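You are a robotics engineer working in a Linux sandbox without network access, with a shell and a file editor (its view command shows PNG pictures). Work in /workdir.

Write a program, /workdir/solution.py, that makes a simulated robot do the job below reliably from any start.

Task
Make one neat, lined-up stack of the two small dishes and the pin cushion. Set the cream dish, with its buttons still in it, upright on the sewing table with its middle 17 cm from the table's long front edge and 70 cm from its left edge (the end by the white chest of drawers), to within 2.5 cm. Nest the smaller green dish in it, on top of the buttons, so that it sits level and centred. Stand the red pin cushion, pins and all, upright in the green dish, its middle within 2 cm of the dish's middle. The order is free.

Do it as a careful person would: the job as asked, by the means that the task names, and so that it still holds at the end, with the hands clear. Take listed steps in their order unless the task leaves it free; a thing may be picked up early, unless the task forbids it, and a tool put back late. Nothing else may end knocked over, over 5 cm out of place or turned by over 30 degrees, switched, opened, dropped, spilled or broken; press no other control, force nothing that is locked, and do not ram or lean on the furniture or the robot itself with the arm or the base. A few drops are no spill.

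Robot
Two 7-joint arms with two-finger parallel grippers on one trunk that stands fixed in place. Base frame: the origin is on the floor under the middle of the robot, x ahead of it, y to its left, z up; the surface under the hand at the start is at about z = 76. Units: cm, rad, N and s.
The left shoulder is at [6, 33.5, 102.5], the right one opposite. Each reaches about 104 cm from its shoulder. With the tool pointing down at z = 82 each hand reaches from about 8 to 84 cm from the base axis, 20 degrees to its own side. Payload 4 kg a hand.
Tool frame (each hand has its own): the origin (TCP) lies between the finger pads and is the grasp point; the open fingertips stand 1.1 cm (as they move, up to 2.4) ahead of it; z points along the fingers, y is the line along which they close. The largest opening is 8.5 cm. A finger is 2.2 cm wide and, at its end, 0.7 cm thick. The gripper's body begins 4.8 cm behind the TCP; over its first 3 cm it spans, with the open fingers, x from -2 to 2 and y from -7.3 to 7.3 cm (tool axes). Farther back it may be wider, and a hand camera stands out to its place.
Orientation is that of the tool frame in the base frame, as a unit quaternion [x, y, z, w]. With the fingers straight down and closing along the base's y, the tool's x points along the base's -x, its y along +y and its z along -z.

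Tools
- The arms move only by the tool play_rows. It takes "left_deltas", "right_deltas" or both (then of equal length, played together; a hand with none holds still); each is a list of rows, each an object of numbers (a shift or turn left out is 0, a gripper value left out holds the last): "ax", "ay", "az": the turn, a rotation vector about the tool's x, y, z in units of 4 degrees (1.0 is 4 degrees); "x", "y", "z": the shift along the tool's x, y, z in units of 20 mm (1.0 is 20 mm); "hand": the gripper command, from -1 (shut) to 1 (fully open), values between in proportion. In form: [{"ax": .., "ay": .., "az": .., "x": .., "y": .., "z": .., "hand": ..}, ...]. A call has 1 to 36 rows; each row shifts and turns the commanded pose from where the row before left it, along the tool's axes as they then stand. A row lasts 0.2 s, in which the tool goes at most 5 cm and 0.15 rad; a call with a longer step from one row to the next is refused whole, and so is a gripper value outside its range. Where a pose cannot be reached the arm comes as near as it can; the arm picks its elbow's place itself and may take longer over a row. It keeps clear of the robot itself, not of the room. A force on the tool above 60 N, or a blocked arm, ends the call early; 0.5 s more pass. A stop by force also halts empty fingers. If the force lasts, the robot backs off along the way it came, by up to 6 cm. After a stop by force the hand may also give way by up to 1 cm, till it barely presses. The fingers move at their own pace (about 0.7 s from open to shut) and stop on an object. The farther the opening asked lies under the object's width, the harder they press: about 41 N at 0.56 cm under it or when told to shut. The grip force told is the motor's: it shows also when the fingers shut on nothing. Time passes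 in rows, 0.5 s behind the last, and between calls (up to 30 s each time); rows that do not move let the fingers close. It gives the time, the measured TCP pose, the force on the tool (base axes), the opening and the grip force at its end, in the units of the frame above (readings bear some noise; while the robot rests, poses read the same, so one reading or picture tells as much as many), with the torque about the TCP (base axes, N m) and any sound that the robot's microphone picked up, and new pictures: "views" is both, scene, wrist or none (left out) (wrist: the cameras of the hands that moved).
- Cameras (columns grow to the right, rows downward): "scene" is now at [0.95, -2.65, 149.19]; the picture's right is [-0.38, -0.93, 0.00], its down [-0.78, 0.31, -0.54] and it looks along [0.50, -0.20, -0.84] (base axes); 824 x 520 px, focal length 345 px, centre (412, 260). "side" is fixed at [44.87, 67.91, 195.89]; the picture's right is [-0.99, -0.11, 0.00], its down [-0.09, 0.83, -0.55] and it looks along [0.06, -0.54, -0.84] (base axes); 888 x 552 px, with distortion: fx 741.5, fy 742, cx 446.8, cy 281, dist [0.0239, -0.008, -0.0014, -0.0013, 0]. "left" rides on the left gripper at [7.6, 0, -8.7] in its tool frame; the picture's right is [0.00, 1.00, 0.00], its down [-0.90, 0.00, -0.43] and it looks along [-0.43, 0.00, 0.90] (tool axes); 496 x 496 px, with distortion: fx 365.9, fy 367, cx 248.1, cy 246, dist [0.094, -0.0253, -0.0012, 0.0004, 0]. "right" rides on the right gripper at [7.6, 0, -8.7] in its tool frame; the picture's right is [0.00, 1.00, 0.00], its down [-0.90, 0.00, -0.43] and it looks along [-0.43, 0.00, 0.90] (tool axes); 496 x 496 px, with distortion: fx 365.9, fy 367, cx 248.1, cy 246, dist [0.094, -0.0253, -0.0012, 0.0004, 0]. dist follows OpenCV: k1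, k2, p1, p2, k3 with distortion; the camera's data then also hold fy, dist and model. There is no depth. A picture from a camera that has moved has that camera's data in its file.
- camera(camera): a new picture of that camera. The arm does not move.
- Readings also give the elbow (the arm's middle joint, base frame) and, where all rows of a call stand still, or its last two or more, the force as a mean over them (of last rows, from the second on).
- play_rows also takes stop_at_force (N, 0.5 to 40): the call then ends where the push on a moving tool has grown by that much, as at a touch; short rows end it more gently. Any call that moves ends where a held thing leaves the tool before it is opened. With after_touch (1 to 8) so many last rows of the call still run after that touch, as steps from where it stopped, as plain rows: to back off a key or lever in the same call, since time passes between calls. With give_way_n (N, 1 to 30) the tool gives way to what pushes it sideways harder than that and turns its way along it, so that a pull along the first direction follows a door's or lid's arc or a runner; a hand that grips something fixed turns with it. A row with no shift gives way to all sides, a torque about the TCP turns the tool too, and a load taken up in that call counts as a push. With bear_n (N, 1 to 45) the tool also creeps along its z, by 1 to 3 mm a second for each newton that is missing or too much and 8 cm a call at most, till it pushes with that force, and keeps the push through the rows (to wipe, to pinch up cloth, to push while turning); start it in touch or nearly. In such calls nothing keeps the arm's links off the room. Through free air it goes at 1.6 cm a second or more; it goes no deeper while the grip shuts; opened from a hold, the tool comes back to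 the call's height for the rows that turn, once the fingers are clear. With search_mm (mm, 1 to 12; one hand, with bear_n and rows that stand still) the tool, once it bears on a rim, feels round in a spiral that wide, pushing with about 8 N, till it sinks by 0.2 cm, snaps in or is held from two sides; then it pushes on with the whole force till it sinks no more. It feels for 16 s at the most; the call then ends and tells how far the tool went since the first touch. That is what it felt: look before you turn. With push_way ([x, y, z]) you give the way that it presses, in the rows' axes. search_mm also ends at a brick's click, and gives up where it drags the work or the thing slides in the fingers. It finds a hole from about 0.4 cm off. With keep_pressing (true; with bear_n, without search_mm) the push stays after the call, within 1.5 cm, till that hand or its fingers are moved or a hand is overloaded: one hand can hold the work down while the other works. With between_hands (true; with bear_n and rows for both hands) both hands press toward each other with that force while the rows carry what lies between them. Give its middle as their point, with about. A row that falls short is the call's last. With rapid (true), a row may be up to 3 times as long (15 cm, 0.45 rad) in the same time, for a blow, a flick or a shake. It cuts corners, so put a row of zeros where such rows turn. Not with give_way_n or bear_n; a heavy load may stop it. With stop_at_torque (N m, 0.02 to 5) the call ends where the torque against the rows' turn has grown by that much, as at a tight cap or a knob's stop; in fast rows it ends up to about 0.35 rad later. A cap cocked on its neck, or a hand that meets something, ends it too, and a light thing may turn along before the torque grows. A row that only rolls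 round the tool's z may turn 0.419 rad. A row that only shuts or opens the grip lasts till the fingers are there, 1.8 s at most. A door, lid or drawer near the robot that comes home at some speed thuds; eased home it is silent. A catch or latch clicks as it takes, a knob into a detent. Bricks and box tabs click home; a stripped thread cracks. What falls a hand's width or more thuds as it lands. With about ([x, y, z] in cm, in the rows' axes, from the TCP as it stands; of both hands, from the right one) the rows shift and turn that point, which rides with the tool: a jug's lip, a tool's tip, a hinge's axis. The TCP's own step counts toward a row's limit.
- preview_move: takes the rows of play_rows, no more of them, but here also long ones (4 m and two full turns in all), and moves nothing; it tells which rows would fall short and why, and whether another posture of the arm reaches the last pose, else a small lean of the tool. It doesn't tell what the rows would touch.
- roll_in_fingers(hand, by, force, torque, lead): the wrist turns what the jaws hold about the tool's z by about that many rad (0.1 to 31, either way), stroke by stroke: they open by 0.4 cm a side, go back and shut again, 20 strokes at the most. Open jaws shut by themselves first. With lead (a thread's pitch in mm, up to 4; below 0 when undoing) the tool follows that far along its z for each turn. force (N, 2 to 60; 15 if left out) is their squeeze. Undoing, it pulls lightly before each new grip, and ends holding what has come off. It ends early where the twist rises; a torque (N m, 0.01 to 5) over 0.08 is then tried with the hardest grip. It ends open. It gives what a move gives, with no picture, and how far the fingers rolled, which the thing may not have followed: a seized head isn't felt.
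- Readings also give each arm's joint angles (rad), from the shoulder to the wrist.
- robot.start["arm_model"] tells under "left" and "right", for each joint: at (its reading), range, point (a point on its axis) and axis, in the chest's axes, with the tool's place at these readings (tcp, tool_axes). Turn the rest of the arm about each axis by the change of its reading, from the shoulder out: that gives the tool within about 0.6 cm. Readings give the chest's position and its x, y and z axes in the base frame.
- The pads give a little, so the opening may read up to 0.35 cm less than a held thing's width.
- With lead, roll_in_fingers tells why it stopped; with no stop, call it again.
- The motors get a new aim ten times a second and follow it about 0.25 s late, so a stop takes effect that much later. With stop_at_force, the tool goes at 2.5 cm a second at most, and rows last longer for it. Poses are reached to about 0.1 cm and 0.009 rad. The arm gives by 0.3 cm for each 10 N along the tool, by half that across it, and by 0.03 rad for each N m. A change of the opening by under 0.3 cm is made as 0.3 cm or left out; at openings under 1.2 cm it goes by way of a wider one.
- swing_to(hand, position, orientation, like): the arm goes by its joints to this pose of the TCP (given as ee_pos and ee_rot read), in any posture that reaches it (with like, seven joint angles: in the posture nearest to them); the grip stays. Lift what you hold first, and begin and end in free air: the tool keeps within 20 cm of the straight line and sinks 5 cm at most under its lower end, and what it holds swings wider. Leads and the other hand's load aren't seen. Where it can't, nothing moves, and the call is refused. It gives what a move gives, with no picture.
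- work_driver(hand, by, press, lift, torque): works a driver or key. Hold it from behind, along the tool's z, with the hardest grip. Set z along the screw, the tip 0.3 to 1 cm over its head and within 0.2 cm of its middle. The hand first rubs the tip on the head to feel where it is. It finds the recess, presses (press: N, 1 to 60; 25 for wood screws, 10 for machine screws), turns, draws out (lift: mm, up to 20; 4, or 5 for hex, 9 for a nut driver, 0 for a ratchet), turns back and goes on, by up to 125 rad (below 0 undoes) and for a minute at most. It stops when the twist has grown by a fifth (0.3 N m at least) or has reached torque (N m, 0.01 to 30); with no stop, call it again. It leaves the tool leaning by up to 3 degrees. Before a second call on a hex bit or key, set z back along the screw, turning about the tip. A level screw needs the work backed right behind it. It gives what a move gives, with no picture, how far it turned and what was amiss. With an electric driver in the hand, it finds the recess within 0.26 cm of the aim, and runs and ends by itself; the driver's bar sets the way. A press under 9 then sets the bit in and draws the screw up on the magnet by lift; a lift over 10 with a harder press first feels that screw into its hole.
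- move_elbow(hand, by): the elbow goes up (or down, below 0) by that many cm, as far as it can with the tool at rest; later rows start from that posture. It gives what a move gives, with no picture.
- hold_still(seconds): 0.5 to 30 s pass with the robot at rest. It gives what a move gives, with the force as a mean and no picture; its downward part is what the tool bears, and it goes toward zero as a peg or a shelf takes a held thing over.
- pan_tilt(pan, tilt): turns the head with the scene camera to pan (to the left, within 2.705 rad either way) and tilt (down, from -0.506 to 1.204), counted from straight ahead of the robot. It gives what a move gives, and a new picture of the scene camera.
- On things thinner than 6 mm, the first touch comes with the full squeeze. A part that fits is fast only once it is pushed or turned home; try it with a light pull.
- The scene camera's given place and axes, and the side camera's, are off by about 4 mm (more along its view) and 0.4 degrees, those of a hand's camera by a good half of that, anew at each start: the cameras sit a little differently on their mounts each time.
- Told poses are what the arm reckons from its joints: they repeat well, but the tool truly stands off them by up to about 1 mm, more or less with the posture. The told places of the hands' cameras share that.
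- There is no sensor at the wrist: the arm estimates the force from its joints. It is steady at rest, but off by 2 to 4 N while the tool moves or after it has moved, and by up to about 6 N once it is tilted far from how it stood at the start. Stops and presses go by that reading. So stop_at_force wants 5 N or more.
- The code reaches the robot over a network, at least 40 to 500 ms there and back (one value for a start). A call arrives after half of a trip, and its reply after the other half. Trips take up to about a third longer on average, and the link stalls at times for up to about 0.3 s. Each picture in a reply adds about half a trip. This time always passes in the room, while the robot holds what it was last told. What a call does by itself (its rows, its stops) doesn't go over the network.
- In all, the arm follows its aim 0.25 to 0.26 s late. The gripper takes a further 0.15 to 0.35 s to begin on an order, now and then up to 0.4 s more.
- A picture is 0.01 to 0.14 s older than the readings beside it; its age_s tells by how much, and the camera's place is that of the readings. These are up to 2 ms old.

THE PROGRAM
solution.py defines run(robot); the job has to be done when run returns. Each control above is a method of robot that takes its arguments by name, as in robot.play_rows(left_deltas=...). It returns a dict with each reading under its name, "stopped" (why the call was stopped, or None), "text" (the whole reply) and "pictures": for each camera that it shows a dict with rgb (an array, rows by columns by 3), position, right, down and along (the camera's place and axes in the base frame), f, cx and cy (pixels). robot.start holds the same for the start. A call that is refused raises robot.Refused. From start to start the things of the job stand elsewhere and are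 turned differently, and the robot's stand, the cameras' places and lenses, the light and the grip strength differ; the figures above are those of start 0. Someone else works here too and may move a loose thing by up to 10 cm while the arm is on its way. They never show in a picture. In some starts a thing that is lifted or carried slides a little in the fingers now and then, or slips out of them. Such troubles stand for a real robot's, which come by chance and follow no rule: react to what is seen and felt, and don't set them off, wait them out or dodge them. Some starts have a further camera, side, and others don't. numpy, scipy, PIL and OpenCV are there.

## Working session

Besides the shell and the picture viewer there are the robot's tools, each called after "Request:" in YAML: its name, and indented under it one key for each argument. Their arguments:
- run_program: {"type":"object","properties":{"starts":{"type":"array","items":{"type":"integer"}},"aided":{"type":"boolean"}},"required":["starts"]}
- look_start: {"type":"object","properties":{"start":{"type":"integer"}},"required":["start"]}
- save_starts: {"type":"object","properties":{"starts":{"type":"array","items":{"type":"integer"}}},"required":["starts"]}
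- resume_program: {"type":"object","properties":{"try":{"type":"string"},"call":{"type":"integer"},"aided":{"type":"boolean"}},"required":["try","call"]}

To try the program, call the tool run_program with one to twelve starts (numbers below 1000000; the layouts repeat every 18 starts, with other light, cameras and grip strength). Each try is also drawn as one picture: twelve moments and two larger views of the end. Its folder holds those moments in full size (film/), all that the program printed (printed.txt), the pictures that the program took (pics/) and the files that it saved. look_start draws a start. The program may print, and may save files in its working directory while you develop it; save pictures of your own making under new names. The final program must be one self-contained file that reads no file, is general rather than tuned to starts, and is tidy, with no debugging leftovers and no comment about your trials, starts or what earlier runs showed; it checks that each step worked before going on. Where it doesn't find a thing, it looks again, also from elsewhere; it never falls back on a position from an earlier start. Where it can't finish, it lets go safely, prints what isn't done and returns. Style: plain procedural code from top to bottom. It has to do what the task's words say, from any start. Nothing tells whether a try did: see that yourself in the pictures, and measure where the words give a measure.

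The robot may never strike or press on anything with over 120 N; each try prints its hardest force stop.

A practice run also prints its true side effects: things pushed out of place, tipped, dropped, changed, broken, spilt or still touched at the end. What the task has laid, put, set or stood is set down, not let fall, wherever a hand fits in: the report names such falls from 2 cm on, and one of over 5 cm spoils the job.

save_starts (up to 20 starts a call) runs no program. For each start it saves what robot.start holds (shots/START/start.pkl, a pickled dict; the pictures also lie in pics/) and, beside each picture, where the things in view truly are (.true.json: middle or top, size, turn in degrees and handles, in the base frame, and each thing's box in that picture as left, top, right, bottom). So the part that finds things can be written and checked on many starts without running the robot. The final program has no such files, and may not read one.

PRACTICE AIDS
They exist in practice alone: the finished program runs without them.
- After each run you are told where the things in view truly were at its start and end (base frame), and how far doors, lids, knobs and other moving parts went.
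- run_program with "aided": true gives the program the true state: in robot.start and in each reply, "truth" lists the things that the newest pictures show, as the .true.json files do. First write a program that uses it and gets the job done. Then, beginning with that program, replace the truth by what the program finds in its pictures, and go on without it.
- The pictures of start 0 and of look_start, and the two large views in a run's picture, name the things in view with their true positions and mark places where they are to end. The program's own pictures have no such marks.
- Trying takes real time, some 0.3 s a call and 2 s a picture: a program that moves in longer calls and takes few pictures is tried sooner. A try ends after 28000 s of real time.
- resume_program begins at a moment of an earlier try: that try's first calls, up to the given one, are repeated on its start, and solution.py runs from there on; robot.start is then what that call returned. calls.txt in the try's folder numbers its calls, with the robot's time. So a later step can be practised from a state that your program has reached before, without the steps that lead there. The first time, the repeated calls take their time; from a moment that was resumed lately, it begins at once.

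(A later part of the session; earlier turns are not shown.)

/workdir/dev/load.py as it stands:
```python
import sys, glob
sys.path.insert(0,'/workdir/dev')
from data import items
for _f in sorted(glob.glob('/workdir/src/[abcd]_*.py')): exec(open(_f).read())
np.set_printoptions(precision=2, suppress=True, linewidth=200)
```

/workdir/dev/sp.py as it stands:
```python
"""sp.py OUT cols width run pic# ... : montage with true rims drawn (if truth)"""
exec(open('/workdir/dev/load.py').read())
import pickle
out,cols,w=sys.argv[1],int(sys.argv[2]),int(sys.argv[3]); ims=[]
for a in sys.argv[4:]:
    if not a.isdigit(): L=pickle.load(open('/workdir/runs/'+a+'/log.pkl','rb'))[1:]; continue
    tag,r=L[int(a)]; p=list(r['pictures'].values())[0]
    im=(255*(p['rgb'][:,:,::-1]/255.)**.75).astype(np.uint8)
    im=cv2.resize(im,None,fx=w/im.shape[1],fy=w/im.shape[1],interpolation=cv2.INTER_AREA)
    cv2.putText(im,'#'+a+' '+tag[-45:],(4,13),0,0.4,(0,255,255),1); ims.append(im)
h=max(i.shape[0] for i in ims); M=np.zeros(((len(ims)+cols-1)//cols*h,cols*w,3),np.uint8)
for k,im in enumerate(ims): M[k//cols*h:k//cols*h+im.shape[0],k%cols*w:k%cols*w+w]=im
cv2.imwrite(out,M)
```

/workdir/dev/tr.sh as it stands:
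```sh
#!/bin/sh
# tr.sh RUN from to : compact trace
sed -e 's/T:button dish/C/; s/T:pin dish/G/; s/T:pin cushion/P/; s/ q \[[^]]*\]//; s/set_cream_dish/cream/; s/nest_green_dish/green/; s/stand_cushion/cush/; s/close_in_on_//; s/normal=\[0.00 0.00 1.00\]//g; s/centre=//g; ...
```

Request:
run_program:
  starts: [0,5,6,2,4]
  aided: true

```text
start 0: the program ran to its end; ended at 260 s after 182 calls; force stops 0; side effects: none; picture: runs/012_start0/film.png
truly, at the start (base frame, cm): button dish middle [76.0, 19.0, 77.8], turned -90.0 degrees; sewing table top [33.5, -40.0, 76.0], turned -90.0 degrees; pin dish middle [67.9, -17.4, 77.1], turned 172.0 degrees; pin cushion middle [81.4, -23.5, 78.3], turned -90.0 degrees; jersey swatch middle [54.0, 14.4, 76.0], its own corners [[47.5, 18.5, 76.0], [47.9, 10.0, 76.0], [60.4, 10.3, 76.0], [60.0, 18.8, 76.0]], 100% lying open; fabric offcut middle [54.5, 22.2, 76.1], its own corners [[49.7, 23.2, 76.1], [50.1, 20.8, 76.1], [59.3, 21.3, 76.1], [58.8, 23.8, 76.1]], 100% lying open; fabric offcut middle [54.4, 26.1, 76.1], its own corners [[50.0, 28.3, 76.1], [49.8, 25.8, 76.1], [58.8, 24.0, 76.1], [59.0, 26.5, 76.1]], 100% lying open; tailors chalk middle [65.3, 13.5, 76.3], turned -90.0 degrees; tailors chalk middle [65.3, 19.6, 76.3], turned -60.0 degrees; woven swatch middle [54.5, 3.4, 76.1], its own corners [[48.6, 8.3, 76.1], [47.9, -0.1, 76.1], [60.3, -1.5, 76.1], [61.0, 6.9, 76.1]], 100% lying open; tweezers middle [63.8, -2.0, 76.4], turned -90.0 degrees; needle air button middle [69.6, -34.0, 98.3], slid to -0.0 (shut 0.0, open 0.3); tweezer leg middle [63.2, -1.2, 76.4], turned to -0.0 degrees (shut 0.0, open 5.0); lint brush middle [67.1, 1.8, 76.5], turned -85.0 degrees; button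 middle [73.8, 18.3, 76.9], turned 110.0 degrees; button middle [74.6, 20.9, 76.9], turned 60.0 degrees
truly, at the end (base frame, cm): button dish middle [37.8, -0.3, 77.8], turned -164.0 degrees; sewing table top [33.5, -40.0, 76.0], turned -90.0 degrees; pin dish middle [37.6, -0.4, 78.2], turned -91.0 degrees; pin cushion middle [37.1, -0.5, 80.0], turned 67.0 degrees; green tension dial middle [69.0, -49.9, 102.6], turned to -0.0 degrees (shut -60.0, open 60.0); yellow tension dial middle [69.0, -52.5, 102.6], turned to -0.0 degrees (shut -60.0, open 60.0); red tension dial middle [69.0, -47.2, 102.6], turned to -0.0 degrees (shut -60.0, open 60.0); blue tension dial middle [69.0, -55.1, 102.6], turned to -0.0 degrees (shut -60.0, open 60.0); pedal middle [54.2, -70.0, 79.7], turned to -0.0 degrees (shut 0.0, open 12.0); front cover middle [61.7, -53.0, 78.6], turned to 90.0 degrees (shut 0.0, open 90.0)
truly, parts that move: needle air button slides from 0 (shut) to 3 (open) mm: -0 at the start, -0 to -0 on the way, -0 at the end; tweezer leg turns from 0 (shut) to 5 (open) degrees: -0 at the start, -0 to -0 on the way, -0 at the end; foot pressure dial turns from -60 (shut) to 60 (open) degrees: -0 at the start, -0 to -0 on the way, -0 at the end; red tension dial turns from -60 (shut) to 60 (open) degrees: -0 at the start, -0 to -0 on the way, -0 at the end; green tension dial turns from -60 (shut) to 60 (open) degrees: -0 at the start, -0 to -0 on the way, -0 at the end; feed dog slides from -3 (shut) to 3 (open) mm: 0 at the start, 0 to 0 on the way, 0 at the end; presser foot slides from -1 (shut) to 5 (open) mm: -0 at the start, -0 to -0 on the way, -0 at the end; yellow tension dial turns from -60 (shut) to 60 (open) degrees: -0 at the start, -0 to -0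 on the way, -0 at the end
FAULT ('drop', 'cushion', 25) at 21.9
The pin cushion has slid in the fingers; putting it down to take it anew.
Done: the cream dish is 0.4 cm from its place, the green dish 0.2 cm and the cushion 0.3 cm off centre.

start 5: the program ran to its end; ended at 288 s after 168 calls; force stops 0; side effects: none; picture: runs/012_start5/film.png
truly, at the start (base frame, cm): button dish middle [86.0, 19.0, 77.8], turned -90.0 degrees; sewing table top [43.5, -40.0, 76.0], turned -90.0 degrees; pin dish middle [77.6, -17.0, 77.1], turned 57.0 degrees; pin cushion middle [91.4, -23.5, 78.3], turned -90.0 degrees; woven swatch middle [64.0, -8.1, 76.1], its own corners [[57.4, -4.1, 76.1], [58.0, -12.6, 76.1], [70.5, -12.0, 76.1], [69.9, -3.6, 76.1]], 100% lying open; woven swatch middle [64.5, 3.4, 76.1], its own corners [[58.6, 8.3, 76.1], [57.9, -0.1, 76.1], [70.3, -1.5, 76.1], [71.0, 6.9, 76.1]], 100% lying open
truly, at the end (base frame, cm): button dish middle [48.8, 0.1, 77.8], turned -169.0 degrees; sewing table top [43.5, -40.0, 76.0], turned -90.0 degrees; pin dish middle [49.1, 0.1, 78.2], turned 158.0 degrees; pin cushion middle [48.6, 0.5, 80.0], turned 39.0 degrees
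truly, parts that move: tweezer leg turns from 0 (shut) to 5 (open) degrees: -0 at the start, -0 to -0 on the way, -0 at the end; needle air button slides from 0 (shut) to 3 (open) mm: -0 at the start, -0 to -0 on the way, -0 at the end; foot pressure dial turns from -60 (shut) to 60 (open) degrees: -0 at the start, -0 to -0 on the way, -0 at the end
FAULT ('drop', 'cushion', 3) at 0.6
The pin cushion has slipped out of the fingers.
Done: the cream dish is 0.5 cm from its place, the green dish 0.2 cm and the cushion 0.5 cm off centre.

start 6: the program ran to its end; ended at 308 s after 146 calls; force stops 0; side effects: none; picture: runs/012_start6/film.png
truly, at the start (base frame, cm): button dish middle [85.7, 16.6, 77.8], turned -97.0 degrees; sewing table top [43.5, -45.0, 76.0], turned -90.0 degrees; pin dish middle [79.2, -23.7, 77.1], turned 79.0 degrees; pin cushion middle [91.4, -28.4, 78.3], turned -90.0 degrees; needle air button middle [79.6, -39.0, 98.3], slid to -0.0 (shut 0.0, open 0.3); needle bar middle [82.1, -43.8, 92.7], slid to 0.0 (shut 0.0, open 2.5); woven swatch middle [64.0, -13.1, 76.1], its own corners [[57.4, -9.1, 76.1], [58.0, -17.6, 76.1], [70.5, -17.0, 76.1], [69.9, -8.6, 76.1]], 100% lying open; red tension dial middle [79.1, -52.2, 102.6], turned to -0.0 degrees (shut -60.0, open 60.0); foot pressure dial middle [85.8, -34.3, 101.8], turned to -0.0 degrees (shut -60.0, open 60.0); feed dog middle [82.0, -43.5, 86.9], slid to 0.0 (shut -0.3, open 0.3); green tension dial middle [79.1, -54.8, 102.6], turned to -0.0 degrees (shut -60.0, open 60.0); presser foot middle [83.9, -43.6, 88.7], slid to -0.0 (shut -0.1, open 0.5); yellow tension dial middle [79.1, -57.5, 102.6], turned to -0.0 degrees (shut -60.0, open 60.0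); pink thread middle [86.7, -44.5, 107.5]; blue tension dial middle [79.1, -60.1, 102.6], turned to -0.0 degrees (shut -60.0, open 60.0); front cover middle [71.7, -58.0, 78.6], turned to 90.0 degrees (shut 0.0, open 90.0)
truly, at the end (base frame, cm): button dish middle [48.2, -5.2, 77.8], turned -175.0 degrees; sewing table top [43.5, -45.0, 76.0], turned -90.0 degrees; pin dish middle [48.1, -5.4, 78.2], turned 172.0 degrees; pin cushion middle [48.2, -5.5, 80.0], turned 37.0 degrees
truly, parts that move: needle air button slides from 0 (shut) to 3 (open) mm: -0 at the start, -0 to -0 on the way, -0 at the end; needle bar slides from 0 (shut) to 25 (open) mm: 0 at the start, 0 to 0 on the way, 0 at the end; red tension dial turns from -60 (shut) to 60 (open) degrees: -0 at the start, -0 to -0 on the way, -0 at the end; foot pressure dial turns from -60 (shut) to 60 (open) degrees: -0 at the start, -0 to -0 on the way, -0 at the end; feed dog slides from -3 (shut) to 3 (open) mm: 0 at the start, 0 to 0 on the way, 0 at the end; green tension dial turns from -60 (shut) to 60 (open) degrees: -0 at the start, -0 to -0 on the way, -0 at the end; presser foot slides from -1 (shut) to 5 (open) mm: -0 at the start, -0 to -0 on the way, -0 at the end; yellow tension dial turns from -60 (shut) to 60 (open) degrees: -0 at the start, -0 to -0 on the way, -0 at the end
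FAULT ('drop', 'green', 3) at 0.4
The green dish has slipped out of the fingers.
Done: the cream dish is 0.4 cm from its place, the green dish 0.1 cm and the cushion 0.6 cm off centre.

start 2: the program ran to its end; ended at 455 s after 242 calls; force stops 0; side effects: none; picture: runs/012_start2/film.png
truly, at the start (base frame, cm): button dish middle [86.0, 14.0, 77.8], turned -90.0 degrees; sewing table top [43.5, -45.0, 76.0], turned -90.0 degrees; pin dish middle [78.3, -20.8, 77.1], turned 97.0 degrees; pin cushion middle [91.4, -28.5, 78.3], turned -90.0 degrees; woven swatch middle [64.0, -13.1, 76.1], its own corners [[57.4, -9.1, 76.1], [58.0, -17.6, 76.1], [70.5, -17.0, 76.1], [69.9, -8.6, 76.1]], 100% lying open; needle air button middle [79.6, -39.0, 98.3], slid to -0.0 (shut 0.0, open 0.3)
truly, at the end (base frame, cm): button dish middle [47.4, -4.6, 77.8], turned -146.0 degrees; sewing table top [43.5, -45.0, 76.0], turned -90.0 degrees; pin dish middle [47.7, -4.7, 78.2], turned -146.0 degrees; pin cushion middle [48.3, -5.3, 80.0], turned 59.0 degrees
truly, parts that move: needle air button slides from 0 (shut) to 3 (open) mm: -0 at the start, -0 to -0 on the way, -0 at the end; tweezer leg turns from 0 (shut) to 5 (open) degrees: -0 at the start, -0 to -0 on the way, -0 at the end; foot pressure dial turns from -60 (shut) to 60 (open) degrees: -0 at the start, -0 to -0 on the way, -0 at the end
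FAULT ('off', 'cushion', [1.8, 0, 0])
The pin cushion is not where it was, or the way to it is not free.
The pin cushion is not where it was, or the way to it is not free.
The pin cushion is not where it was, or the way to it is not free.
The pin cushion is not where it was, or the way to it is not free.
Done: the cream dish is 1.1 cm from its place, the green dish 0.3 cm and the cushion 1.3 cm off centre.

start 4: the program ran to its end; ended at 224 s after 142 calls; force stops 0; side effects: pin cushion tipped; picture: runs/012_start4/film.png
truly, at the start (base frame, cm): button dish middle [76.0, 19.0, 77.8], turned -90.0 degrees; sewing table top [33.5, -40.0, 76.0], turned -90.0 degrees; pin dish middle [67.5, -21.2, 77.1], turned -166.0 degrees; pin cushion middle [81.4, -23.5, 78.3], turned -90.0 degrees; needle air button middle [69.6, -34.0, 98.3], slid to -0.0 (shut 0.0, open 0.3); red tension dial middle [69.0, -47.2, 102.6], turned to -0.0 degrees (shut -60.0, open 60.0); needle bar middle [72.1, -38.8, 92.7], slid to 0.0 (shut 0.0, open 2.5); foot pressure dial middle [75.8, -29.3, 101.8], turned to -0.0 degrees (shut -60.0, open 60.0); green tension dial middle [69.0, -49.9, 102.6], turned to -0.0 degrees (shut -60.0, open 60.0); feed dog middle [72.0, -38.5, 86.9], slid to 0.0 (shut -0.3, open 0.3); presser foot middle [73.8, -38.6, 88.7], slid to -0.0 (shut -0.1, open 0.5); yellow tension dial middle [69.0, -52.5, 102.6], turned to -0.0 degrees (shut -60.0, open 60.0); pink thread middle [76.7, -39.5, 107.5]; woven swatch middle [54.0, -8.1, 76.1], its own corners [[47.4, -4.1, 76.1], [48.0, -12.6, 76.1], [60.5, -12.0, 76.1], [59.9, -3.6, 76.1]], 100% lying open; blue tension dial middle [69.0, -55.1, 102.6], turned to -0.0 degrees (shut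 -60.0, open 60.0); jersey swatch middle [54.0, 14.4, 76.0], its own corners [[47.5, 18.5, 76.0], [47.9, 10.0, 76.0], [60.4, 10.3, 76.0], [60.0, 18.8, 76.0]], 100% lying open
truly, at the end (base frame, cm): button dish middle [38.2, -0.1, 77.8], turned -168.0 degrees; sewing table top [33.5, -40.0, 76.0], turned -90.0 degrees; pin dish middle [38.1, -0.3, 78.2], turned -68.0 degrees; pin cushion middle [72.8, -15.8, 78.7], turned -106.0 degrees; green tension dial middle [69.0, -49.9, 102.6], turned to -0.0 degrees (shut -60.0, open 60.0); yellow tension dial middle [69.0, -52.5, 102.6], turned to -0.0 degrees (shut -60.0, open 60.0); red tension dial middle [69.0, -47.2, 102.6], turned to -0.0 degrees (shut -60.0, open 60.0); blue tension dial middle [69.0, -55.1, 102.6], turned to -0.0 degrees (shut -60.0, open 60.0); pedal middle [54.2, -70.0, 79.7], turned to -0.0 degrees (shut 0.0, open 12.0); front cover middle [61.7, -53.0, 78.6], turned to 90.0 degrees (shut 0.0, open 90.0)
truly, parts that move: needle air button slides from 0 (shut) to 3 (open) mm: -0 at the start, -0 to -0 on the way, -0 at the end; red tension dial turns from -60 (shut) to 60 (open) degrees: -0 at the start, -0 to -0 on the way, -0 at the end; needle bar slides from 0 (shut) to 25 (open) mm: 0 at the start, 0 to 0 on the way, 0 at the end; foot pressure dial turns from -60 (shut) to 60 (open) degrees: -0 at the start, -0 to -0 on the way, -0 at the end; green tension dial turns from -60 (shut) to 60 (open) degrees: -0 at the start, -0 to -0 on the way, -0 at the end; feed dog slides from -3 (shut) to 3 (open) mm: 0 at the start, 0 to 0 on the way, 0 at the end; presser foot slides from -1 (shut) to 5 (open) mm: -0 at the start, -0 to -0 on the way, -0 at the end; yellow tension dial turns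 from -60 (shut) to 60 (open) degrees: -0 at the start, -0 to -0 on the way, -0 at the end
FAULT ('drop', 'cushion', 38) at 37.9
The pin cushion has slid in the fingers; putting it down to take it anew.
Not done: stand the pin cushion (the pin cushion was not found).
```

```bash
cd /workdir; python dev/dig.py '012_*'; dev/tr.sh 012_start4 104 142 170; dev/tr.sh 012_start2 136 175 170
```

```text
012_start0 e0.92 e0.99 goal [37.91 -0.05] 19>set the c 55>nest the  97>stand the 112 STOP(P>take slip) 125"T ('drop', 'cushion', 25) at 21.9" 129"pin cushion has slid in the fingers; put" 130 STOP(P>put_down) 139>stand the 157 STOP(P>take slip) 173 STOP(P>put_down) 175 NA(P>put_down>let_go>back_off) 176 NA(P>put_down>let_go>back_off) 182>)
012_start2 e0.97 e1.00 goal [48.03 -5.39] 19>set the c 55>nest the  95>stand the 115"T ('off', 'cushion', [1.8, 0, 0])" 136 STOP(P>put_down) 145>stand the 155 STOP(P>take>cushion) 155"pin cushion is not where it was, or the " 163>stand the 173 STOP(P>take>cushion) 173"pin cushion is not where it was, or the " 181>stand the 191 STOP(P>take>cushion) 191"pin cushion is not where it was, or the " 198>stand the 208 STOP(P>take>cushion) 208"pin cushion is not where it was, or the " 215>stand the 242>)
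012_start4 e0.95 e1.00 goal [38.16 -0.24] 19>set the c 54>nest the  96>stand the 115"T ('drop', 'cushion', 38) at 37.9" 119"pin cushion has slid in the fingers; put" 120 STOP(P>put_down) 129>stand the 138 NA(P>seek>look_down_at) 140 NA(P>seek>look_down_at) 142"done: stand the pin cushion (the pin cus"
012_start5 e0.98 e1.00 goal [48.47 -0.02] 19>set the c 52>nest the  91>stand the 130"T ('drop', 'cushion', 3) at 0.6" 133"pin cushion has slipped out of the finge" 141>stand the 158 NA(P>bos>bos>carry) 160 STOP(P>put_down) 162 NA(P>put_down>let_go>back_off) 163 NA(P>put_down>let_go>back_off) 168>)
012_start6 e0.97 e1.00 goal [48.01 -5.16] 18>set the c 54>nest the  86"T ('drop', 'green', 3) at 0.4" 89"green dish has slipped out of the finger" 97>stand the 146>)
104 160.2 cush>take>cushion r [75.06, -18.29, 79.94] F [1.5, -0.6, 1.6] gap 8.48 0.0 
105 pic#43 right C [38.2, -0.1, 77.8] t0 G [38.1, -0.3, 78.2] t0 P [81.4, -23.5, 78.3] t0
 locate_cushion -> {[81.76 -23.74 78.25] score=0.55}
106 161.4 cush>take>cushion r [76.74, -19.46, 78.99] F [2.6, -0.8, 1.5] gap 8.48 0.0 
107 164.5 cush>take>cushion r [81.3, -23.31, 78.9] F [1.7, 0.9, 0.3] gap 8.48 0.0 
108 pic#44 right C [38.2, -0.1, 77.8] t0 G [38.1, -0.3, 78.2] t0 P [81.4, -23.5, 78.3] t0
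109 166.8 cush>take>close_fingers>grip r [81.27, -23.28, 79.03] F [0.8, 1.0, 3.8] gap 6.45 7.7 
110 pic#45 right C [38.2, -0.1, 77.8] t0 G [38.1, -0.3, 78.2] t0 P [81.6, -23.5, 78.3] t0
 close_fingers -> {[-0.37 0.04 0.96] n[0.88 -0.01 -0.47]}
111 169.5 cush>take r [81.31, -23.31, 81.46] F [2.1, -1.0, -0.7] gap 6.45 6.9 
112 pic#46 right C [38.2, -0.1, 77.8] t0 G [38.1, -0.3, 78.2] t0 P [81.6, -23.5, 80.7] t0
 measure_slide -> ([0.00 0.00 0.00], 0.96)
113 171.4 cush>carry r [76.69, -19.5, 81.61] F [2.8, -0.8, 0.2] gap 6.45 7.1 
114 pic#47 right C [38.2, -0.1, 77.8] t0 G [38.1, -0.3, 78.2] t0 P [77.0, -19.8, 80.8] t0
 measure_slide -> ([0.00 0.00 0.00], 0.96)
115 173.3 cush>carry r [72.13, -15.63, 81.65] F [3.2, -0.2, -0.7] gap 6.45 7.2 
PRINT FAULT ('drop', 'cushion', 38) at 37.9
116 174.5 cush>carry>still_held>grip r [72.14, -15.66, 81.59] F [3.0, -0.2, 0.2] gap 7.64 0.1 
117 175.6 cush>carry>still_held r [72.13, -15.67, 81.57] F [3.0, -0.3, 0.3] gap 7.64 0.0 
118 176.8 cush>carry>still_held>grip r [72.15, -15.62, 81.65] F [3.0, 1.4, 2.5] gap 5.92 3.5 
119 pic#48 right C [38.2, -0.1, 77.8] t0 G [38.1, -0.3, 78.2] t0 P [72.5, -16.0, 78.7] t36
 measure_slide -> ([-1.42 0.00 0.74], 0.22)
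PRINT The pin cushion has slid in the fingers; putting it down to take it anew.
120 178.5 cush>put_down r [72.23, -15.63, 81.55] F [2.3, -0.3, 2.2] gap 5.88 4.8 stopped in row 4 (right hand): the force on the tool changed by as much as was asked; the
 NOT ARRIVED, wanted [72.15 -15.62 78.93]
121 179.7 cush>put_down>let_go>grip r [72.11, -15.63, 81.55] F [2.0, 0.0, 1.1] gap 7.69 0.1 
122 182.5 cush>put_down>let_go>back_off r [68.02, -12.27, 84.38] F [1.9, -0.4, 1.2] gap 7.69 0.1 
123 183.5 cush>put_down>let_go>back_off r [65.98, -10.57, 85.79] F [2.4, -0.8, 1.1] gap 8.53 0.1 
124 185.0 cush>park r [66.01, -10.68, 100.02] F [1.2, -0.7, 1.7] gap 8.53 0.0 
125 194.8 cush>park>swing r [27.98, -50.0, 107.98] F [2.5, -0.3, 0.0] gap 8.53 0.0 
126 199.2 survey>look_down_at r [32.73, 0.14, 97.73] F [1.8, 0.2, -0.4] gap 8.53 0.1 
127 pic#49 right C [38.2, -0.1, 77.8] t0 G [38.1, -0.3, 78.2] t0 P [72.8, -15.8, 78.7] t37
 locate_dish -> {[37.92 -0.17 79.84] n[-0.01 -0.00 1.00] share=1.00}
 locate_cushion -> None
 see_stack -> ({[37.92 -0.17 79.60] share=1.00}, {[37.80 -0.30 79.44] n[-0.01 -0.00 1.00] share=1.00}, None)
128 201.1 survey>park r [32.71, 0.15, 99.99] F [2.0, 0.9, -1.2] gap 8.53 0.0 
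129 204.3 survey>park>swing r [28.01, -50.06, 108.0] F [2.1, 0.1, -0.2] gap 8.53 0.1 
 steps_left -> (stand the pin cushion)
130 pic#50 scene C [38.2, -0.1, 77.8] t0 G [38.1, -0.3, 78.2] t0 P [72.8, -15.8, 78.7] t37
131 pic#51 scene C [38.2, -0.1, 77.8] t0 G [38.1, -0.3, 78.2] t0 P [72.8, -15.8, 78.7] t37
 locate_cushion -> None
133 pic#52 scene C [38.2, -0.1, 77.8] t0 G [38.1, -0.3, 78.2] t0 P [72.8, -15.8, 78.7] t37
 locate_cushion -> None
135 pic#53 scene C [38.2, -0.1, 77.8] t0 G [38.1, -0.3, 78.2] t0 P [72.8, -15.8, 78.7] t37
 locate_cushion -> None
136 213.2 cush>seek>look_down_at r [41.1, 10.41, 107.44] F [1.8, 0.4, 0.1] gap 8.53 0.0 
137 pic#54 right C [38.2, -0.1, 77.8] t0 G [38.1, -0.3, 78.2] t0 P [72.8, -15.8, 78.7] t37
 locate_cushion -> None
138 215.3 cush>seek>look_down_at r [48.1, 15.48, 107.38] F [2.4, 0.5, -0.6] gap 8.53 0.0 
 NOT ARRIVED, wanted [61.16 25.22 107.48]
139 pic#55 right C [38.2, -0.1, 77.8] t0 G [38.1, -0.3, 78.2] t0 P [72.8, -15.8, 78.7] t37
 locate_cushion -> None
140 217.9 cush>seek>look_down_at r [57.54, 5.65, 107.46] F [0.6, 1.4, 0.2] gap 8.53 0.2 
 NOT ARRIVED, wanted [61.16 2.22 107.48]
141 pic#56 right C [38.2, -0.1, 77.8] t0 G [38.1, -0.3, 78.2] t0 P [72.8, -15.8, 78.7] t37
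 locate_cushion -> None
142 223.7 cush>seek>park>swing r [27.99, -50.04, 107.96] F [1.4, 0.9, 0.9] gap 8.53 0.1 
PRINT Not done: stand the pin cushion (the pin cushion was not found).
136 184.0 cush>put_down r [50.02, -6.19, 81.36] F [1.3, 0.6, 2.8] gap 6.47 6.4 stopped in row 11 (right hand): the force on the tool changed by as much as was asked; the
 NOT ARRIVED, wanted [49.99 -6.27 80.47]
137 185.2 cush>put_down>let_go>grip r [50.01, -6.19, 81.35] F [1.0, 0.6, 1.3] gap 7.59 0.4 
138 187.7 cush>put_down>let_go>back_off r [49.47, -11.52, 84.11] F [1.1, 1.5, 0.5] gap 7.59 0.1 
139 188.7 cush>put_down>let_go>back_off r [49.32, -14.19, 85.51] F [1.3, 0.9, 1.5] gap 8.48 0.2 
140 190.0 cush>park r [49.22, -14.06, 100.02] F [0.7, 1.2, 1.1] gap 8.48 0.0 
141 201.8 cush>park>swing r [27.99, -49.97, 107.93] F [0.2, 0.7, 1.0] gap 8.48 0.2 
142 205.5 survey>look_down_at r [42.6, -4.93, 97.89] F [-0.6, -0.9, 1.9] gap 8.48 0.1 
143 pic#58 right C [48.2, -5.5, 77.8] t0 G [48.4, -5.6, 78.2] t0 P [49.3, -6.4, 80.0] t0
 locate_dish -> {[48.07 -5.50 79.82] n[-0.01 -0.00 1.00] share=0.90}
 locate_cushion -> {[49.72 -6.50 79.85] score=0.45}
 see_stack -> ({[48.07 -5.50 79.60] share=0.90}, {[48.24 -5.60 79.42] n[-0.01 -0.00 1.00] share=0.75}, {[49.72 -6.50 79.85] score=0.45})
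144 206.5 survey>park r [42.6, -4.91, 100.09] F [-0.9, 0.2, 0.7] gap 8.48 0.1 
145 209.4 survey>park>swing r [27.96, -49.98, 107.99] F [0.8, -0.7, 2.2] gap 8.48 0.1 
 steps_left -> (stand the pin cushion)
146 pic#59 scene C [48.2, -5.5, 77.8] t0 G [48.4, -5.6, 78.2] t0 P [49.3, -6.4, 80.0] t0
147 217.8 cush>take>cushion>swing r [51.95, -6.01, 102.95] F [-0.4, -0.2, 2.5] gap 8.48 0.0 
 choose_heading -> 85.00
148 223.3 cush>take>cushion r [48.42, -21.18, 102.09] F [0.2, 0.5, 1.8] gap 8.48 0.2 
149 pic#60 right C [48.2, -5.5, 77.8] t0 G [48.4, -5.6, 78.2] t0 P [49.3, -6.4, 80.0] t0
 locate_cushion -> {[49.57 -5.90 79.85] score=0.43}
 choose_heading -> 85.00
150 224.9 cush>take>cushion r [48.52, -17.92, 93.61] F [-0.2, -0.6, 2.9] gap 8.48 0.0 
151 pic#61 right C [48.2, -5.5, 77.8] t0 G [48.4, -5.6, 78.2] t0 P [49.3, -6.4, 80.0] t0
 locate_cushion -> {[49.57 -5.90 79.85] score=0.47}
 choose_heading -> 85.00
152 226.4 cush>take>cushion r [48.84, -13.52, 85.3] F [0.4, 0.0, 2.4] gap 8.48 0.1 
153 pic#62 right C [48.2, -5.5, 77.8] t0 G [48.4, -5.6, 78.2] t0 P [49.3, -6.4, 80.0] t0
 locate_cushion -> {[49.57 -6.00 79.85] score=0.49}
154 227.8 cush>take>cushion r [49.17, -11.89, 83.38] F [0.8, 0.3, 2.2] gap 7.59 0.1 
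155 231.2 cush>take>cushion r [49.71, -7.29, 81.09] F [1.0, 0.8, 2.1] gap 7.59 0.3 stopped in row 13 (right hand): the force on the tool changed by as much as was asked; 
 NOT ARRIVED, wanted [49.51 -6.61 80.53]
PRINT The pin cushion is not where it was, or the way to it is not free.
156 233.9 cush>take>back_off r [49.2, -12.62, 83.96] F [0.5, 0.8, 1.5] gap 7.59 0.0 
157 234.9 cush>take>back_off r [48.87, -15.33, 85.37] F [0.6, 1.1, 2.0] gap 8.48 0.0 
158 236.2 cush>park r [48.87, -15.28, 100.11] F [0.3, 0.4, 0.5] gap 8.48 0.0 
159 246.1 cush>park>swing r [27.99, -50.01, 107.98] F [1.1, -0.1, 0.6] gap 8.48 0.1 
160 250.4 survey>look_down_at r [42.71, -4.92, 97.88] F [-1.1, 0.5, 2.0] gap 8.48 0.0 
161 pic#63 right C [48.1, -5.3, 77.8] t0 G [48.3, -5.4, 78.2] t0 P [49.3, -6.1, 80.0] t0
 locate_dish -> {[47.98 -5.28 79.83] n[-0.01 -0.00 1.00] share=0.93}
 locate_cushion -> {[49.73 -6.18 79.85] score=0.45}
 see_stack -> ({[47.98 -5.28 79.60] share=0.93}, {[48.18 -5.37 79.43] n[-0.01 -0.00 1.00] share=0.75}, {[49.73 -6.18 79.85] score=0.45})
162 252.2 survey>park r [42.74, -4.96, 100.02] F [-1.1, -0.1, 0.3] gap 8.48 0.1 
163 255.2 survey>park>swing r [27.97, -49.99, 107.98] F [0.9, 1.2, 2.1] gap 8.48 0.1 
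 steps_left -> (stand the pin cushion)
164 pic#64 scene C [48.1, -5.3, 77.8] t0 G [48.3, -5.4, 78.2] t0 P [49.3, -6.1, 80.0] t0
165 263.5 cush>take>cushion>swing r [52.02, -6.03, 102.92] F [-1.2, 0.3, 3.7] gap 8.48 0.1 
 choose_heading -> 85.00
166 269.7 cush>take>cushion r [48.46, -20.77, 102.19] F [1.3, -0.2, 1.5] gap 8.48 0.1 
167 pic#65 right C [48.1, -5.3, 77.8] t0 G [48.3, -5.4, 78.2] t0 P [49.3, -6.1, 80.0] t0
 locate_cushion -> {[49.58 -5.53 79.85] score=0.42}
 choose_heading -> 85.00
168 271.1 cush>take>cushion r [48.48, -17.61, 93.56] F [1.7, 0.1, 2.5] gap 8.48 0.0 
169 pic#66 right C [48.1, -5.3, 77.8] t0 G [48.3, -5.4, 78.2] t0 P [49.3, -6.1, 80.0] t0
 locate_cushion -> {[49.58 -5.53 79.85] score=0.46}
 choose_heading -> 85.00
170 272.7 cush>take>cushion r [48.91, -13.2, 85.28] F [0.3, 1.5, 3.0] gap 8.48 0.0 
171 pic#67 right C [48.1, -5.3, 77.8] t0 G [48.3, -5.4, 78.2] t0 P [49.3, -6.1, 80.0] t0
 locate_cushion -> {[49.58 -5.53 79.85] score=0.49}
172 274.2 cush>take>cushion r [49.11, -11.42, 83.39] F [0.8, -0.6, 2.5] gap 7.59 0.0 
173 277.6 cush>take>cushion r [49.74, -6.59, 81.09] F [0.0, 0.4, 1.9] gap 7.59 0.6 stopped in row 13 (right hand): the force on the tool changed by as much as was asked; 
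 NOT ARRIVED, wanted [49.53 -6.15 80.53]
PRINT The pin cushion is not where it was, or the way to it is not free.
174 280.9 cush>take>back_off r [49.28, -11.9, 83.78] F [-0.1, 1.0, 3.3] gap 7.59 0.0 
175 281.8 cush>take>back_off r [48.99, -14.6, 85.22] F [0.1, 1.2, 1.3] gap 8.48 0.0 
```

```bash
cd /workdir; grep -E "^(110|111|112|113|15[4-9]|17[0-7]) " runs/012_start0/trace.txt | cut -c1-230; echo; grep -A1 -E "^(14[6-9]|15[0-9]|16[0-4]) " runs/012_start5/trace.txt | grep -v "^--" | cut -c1-220; python dev/sp.py v/a.png 3 500 012_start4 51 54 55 56 012_start5 58 63
```

```text
110 154.3 stand_cushion>take>close_fingers>grip r [81.04, -23.2, 79.08] F [-0.8, 3.6, 1.9] gap 6.01 28.9 q [0.5, 1.2, 0.2, 1.2, -1.8, -0.9, 0.9] 
111 pic#45 right T:button dish [37.8, -0.3, 77.8] t0 T:pin dish [37.6, -0.4, 78.2] t0 T:pin cushion [81.6, -23.6, 78.3] t0
112 155.2 stand_cushion>take r [81.1, -23.23, 79.6] F [1.5, 3.0, -3.5] gap 6.44 10.0 q [0.5, 1.2, 0.1, 1.2, -1.8, -0.9, 0.9] stopped in row 2 (right hand): the held thing left the tool; the commanded pose is now the
113 pic#46 right T:button dish [37.8, -0.3, 77.8] t0 T:pin dish [37.6, -0.4, 78.2] t0 T:pin cushion [81.7, -23.7, 78.9] t0
154 pic#60 right T:button dish [37.8, -0.3, 77.8] t0 T:pin dish [37.6, -0.4, 78.2] t0 T:pin cushion [58.8, -8.9, 78.8] t36
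155 220.6 stand_cushion>take>close_fingers>grip r [58.84, -8.77, 79.82] F [-0.3, 0.2, 3.9] gap 5.97 30.6 q [-0.0, 0.8, -0.6, 1.8, -2.0, -0.3, 2.5] 
156 pic#61 right T:button dish [37.8, -0.3, 77.8] t0 T:pin dish [37.6, -0.4, 78.2] t0 T:pin cushion [58.8, -8.7, 78.7] t36
157 223.3 stand_cushion>take r [58.87, -8.83, 82.28] F [0.0, 1.6, 0.0] gap 6.34 8.8 q [-0.1, 0.8, -0.7, 1.8, -2.1, -0.4, 2.6] stopped in row 6 (right hand): the held thing left the tool; the commanded pose is now the
158 pic#62 right T:button dish [37.8, -0.3, 77.8] t0 T:pin dish [37.6, -0.4, 78.2] t0 T:pin cushion [59.1, -8.6, 80.9] t44
159 226.1 stand_cushion>bring_over_stack>bring_over_stack>carry r [55.72, -8.53, 81.46] F [1.2, 4.9, 0.7] gap 6.34 8.9 q [0.2, 0.9, 0.2, 2.2, -2.2, 1.2, 3.0] 
170 pic#68 right T:button dish [37.8, -0.3, 77.8] t0 T:pin dish [37.6, -0.4, 78.2] t0 T:pin cushion [41.7, -2.0, 82.8] t8
171 235.8 stand_cushion>bring_over_stack>bring_over_stack>carry r [37.44, -1.25, 83.75] F [0.0, 4.3, -1.3] gap 6.34 9.0 q [0.6, 1.0, 0.7, 2.3, -1.7, 1.6, 3.1] 
172 pic#69 right T:button dish [37.8, -0.3, 77.8] t0 T:pin dish [37.6, -0.4, 78.2] t0 T:pin cushion [37.4, -0.2, 82.9] t8
173 239.1 stand_cushion>put_down r [37.52, -1.21, 81.07] F [-2.0, 4.4, 1.4] gap 6.34 9.7 q [0.7, 1.2, 0.8, 2.3, -1.8, 1.9, 3.1] stopped in row 11 (right hand): the force on the tool changed by as much as was asked; the
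174 240.3 stand_cushion>put_down>let_go>grip r [37.52, -1.21, 81.07] F [-2.1, 4.6, 1.3] gap 7.66 0.1 q [0.7, 1.2, 0.8, 2.3, -1.8, 1.9, 3.1] 
175 242.4 stand_cushion>put_down>let_go>back_off r [37.65, -4.5, 82.97] F [-1.2, 5.1, -0.9] gap 7.66 0.0 q [0.8, 1.2, 1.1, 2.3, -1.7, 2.1, 3.1] 
176 243.7 stand_cushion>put_down>let_go>back_off r [37.75, -5.06, 83.35] F [-1.0, 4.2, -1.6] gap 8.51 0.0 q [0.7, 1.2, 1.1, 2.3, -1.7, 2.0, 3.1] 
177 245.4 stand_cushion>park r [37.85, -5.05, 100.03] F [-0.3, 4.1, -0.6] gap 8.51 0.1 q [0.8, 0.6, 1.0, 2.2, -1.4, 1.6, 2.6] 

146 247.8 stand_cushion>take>close_in_on_cushion r [48.37, -4.05, 99.79] F [1.7, 1.8, 0.7] gap 8.51 0.1 q [-0.3, 1.3, -2.0, 1.6, -1.9, -1.5, 3.1] 
147 pic#59 right T:button dish [48.8, 0.1, 77.8] t0 T:pin dish [49.1, 0.1, 78.2] t0 T:pin cushion [48.8, 1.3, 80.4] t37
      locate_cushion -> {centre=[49.25 1.75 80.30] normal=[0.10 0.58 0.81] score=0.50}
148 249.6 stand_cushion>take>close_in_on_cushion r [48.61, -1.9, 89.35] F [3.3, 1.1, -0.2] gap 8.51 0.0 q [-0.3, 1.4, -1.8, 1.8, -1.7, -1.4, 3.0] 
149 pic#60 right T:button dish [48.8, 0.1, 77.8] t0 T:pin dish [49.1, 0.1, 78.2] t0 T:pin cushion [48.8, 1.3, 80.4] t37
      locate_cushion -> {centre=[49.25 1.65 80.30] normal=[0.10 0.58 0.81] score=0.51}
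150 251.4 stand_cushion>take>close_in_on_cushion r [48.91, -1.08, 86.63] F [2.0, 2.0, 0.9] gap 7.63 0.1 q [-0.3, 1.5, -1.8, 1.8, -1.7, -1.3, 3.0] 
151 254.7 stand_cushion>take>close_in_on_cushion r [49.16, 1.51, 81.3] F [2.9, 2.4, 0.7] gap 7.63 0.1 q [-0.2, 1.5, -1.7, 1.8, -1.6, -1.3, 3.0] 
152 pic#61 right T:button dish [48.8, 0.1, 77.8] t0 T:pin dish [49.1, 0.1, 78.2] t0 T:pin cushion [48.8, 1.3, 80.4] t37
153 256.4 stand_cushion>take>close_fingers>grip r [49.22, 1.51, 81.41] F [2.8, 3.0, 1.6] gap 6.27 5.0 q [-0.2, 1.6, -1.7, 1.8, -1.5, -1.3, 3.0] 
154 258.2 stand_cushion>take>close_fingers>grip r [49.26, 1.5, 81.45] F [2.2, 2.5, 3.1] gap 6.01 10.1 q [-0.2, 1.5, -1.7, 1.8, -1.6, -1.3, 3.0] 
155 pic#62 right T:button dish [48.8, 0.1, 77.8] t0 T:pin dish [49.1, 0.1, 78.1] t0 T:pin cushion [49.2, 1.3, 80.4] t37
      close_fingers -> {centre=[-0.38 -0.03 1.10] normal=[0.88 -0.00 -0.47]}
156 260.4 stand_cushion>take r [49.17, 1.48, 83.88] F [1.9, 3.0, -2.1] gap 6.01 9.5 q [-0.2, 1.5, -1.8, 1.8, -1.6, -1.3, 3.0] 
157 pic#63 right T:button dish [48.8, 0.1, 77.8] t0 T:pin dish [49.1, 0.1, 78.2] t0 T:pin cushion [49.1, 1.3, 82.9] t37
      measure_slide -> ([0.00 0.00 0.00], 0.92)
158 262.3 stand_cushion>bring_over_stack>bring_over_stack>carry r [49.0, 0.69, 83.93] F [3.0, 2.7, 0.1] gap 6.01 10.3 q [-0.4, 1.6, -1.7, 1.9, -1.5, -1.0, 3.1] 
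      NOT ARRIVED, wanted [48.85 -0.32 83.90]
159 pic#64 right T:button dish [48.8, 0.1, 77.8] t0 T:pin dish [49.1, 0.1, 78.2] t0 T:pin cushion [48.9, 0.8, 82.9] t21
      measure_slide -> ([0.00 0.00 0.00], 0.90)
160 265.9 stand_cushion>put_down r [49.04, 0.78, 81.39] F [2.8, 1.8, 1.0] gap 6.01 10.1 q [-0.4, 1.6, -1.7, 1.9, -1.5, -0.9, 3.1] stopped in row 12 (right hand): the force on the tool changed by as much as was asked; the
      NOT ARRIVED, wanted [49.00 0.69 79.38]
161 267.4 stand_cushion>put_down>let_go>grip r [49.03, 0.71, 81.38] F [3.1, 2.7, 0.5] gap 7.59 0.2 q [-0.4, 1.6, -1.7, 1.9, -1.5, -0.9, 3.1] 
162 268.7 stand_cushion>put_down>let_go>back_off r [48.97, -0.15, 82.13] F [2.8, 3.4, -0.1] gap 7.63 0.6 q [-0.4, 1.6, -1.7, 1.9, -1.5, -0.9, 3.1] 
      NOT ARRIVED, wanted [48.52 -3.28 85.83]
163 270.1 stand_cushion>put_down>let_go>back_off r [48.97, -0.86, 82.84] F [3.5, 3.8, -0.5] gap 8.51 0.1 q [-0.5, 1.6, -1.6, 1.9, -1.6, -0.9, 3.1] 
      NOT ARRIVED, wanted [48.69 -2.14 84.36]
164 271.9 stand_cushion>park r [48.89, -0.83, 100.06] F [4.0, 1.1, -1.0] gap 8.51 0.1 q [-0.4, 1.4, -2.1, 1.8, -1.8, -1.3, 3.1] 
165 280.5 stand_cushion>park>swing r [28.03, -49.99, 108.01] F [1.2, 0.6, 0.0] gap 8.51 0.0 q [-0.7, -0.1, -0.1, 1.8, -0.0, 1.4, 2.2] 
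```

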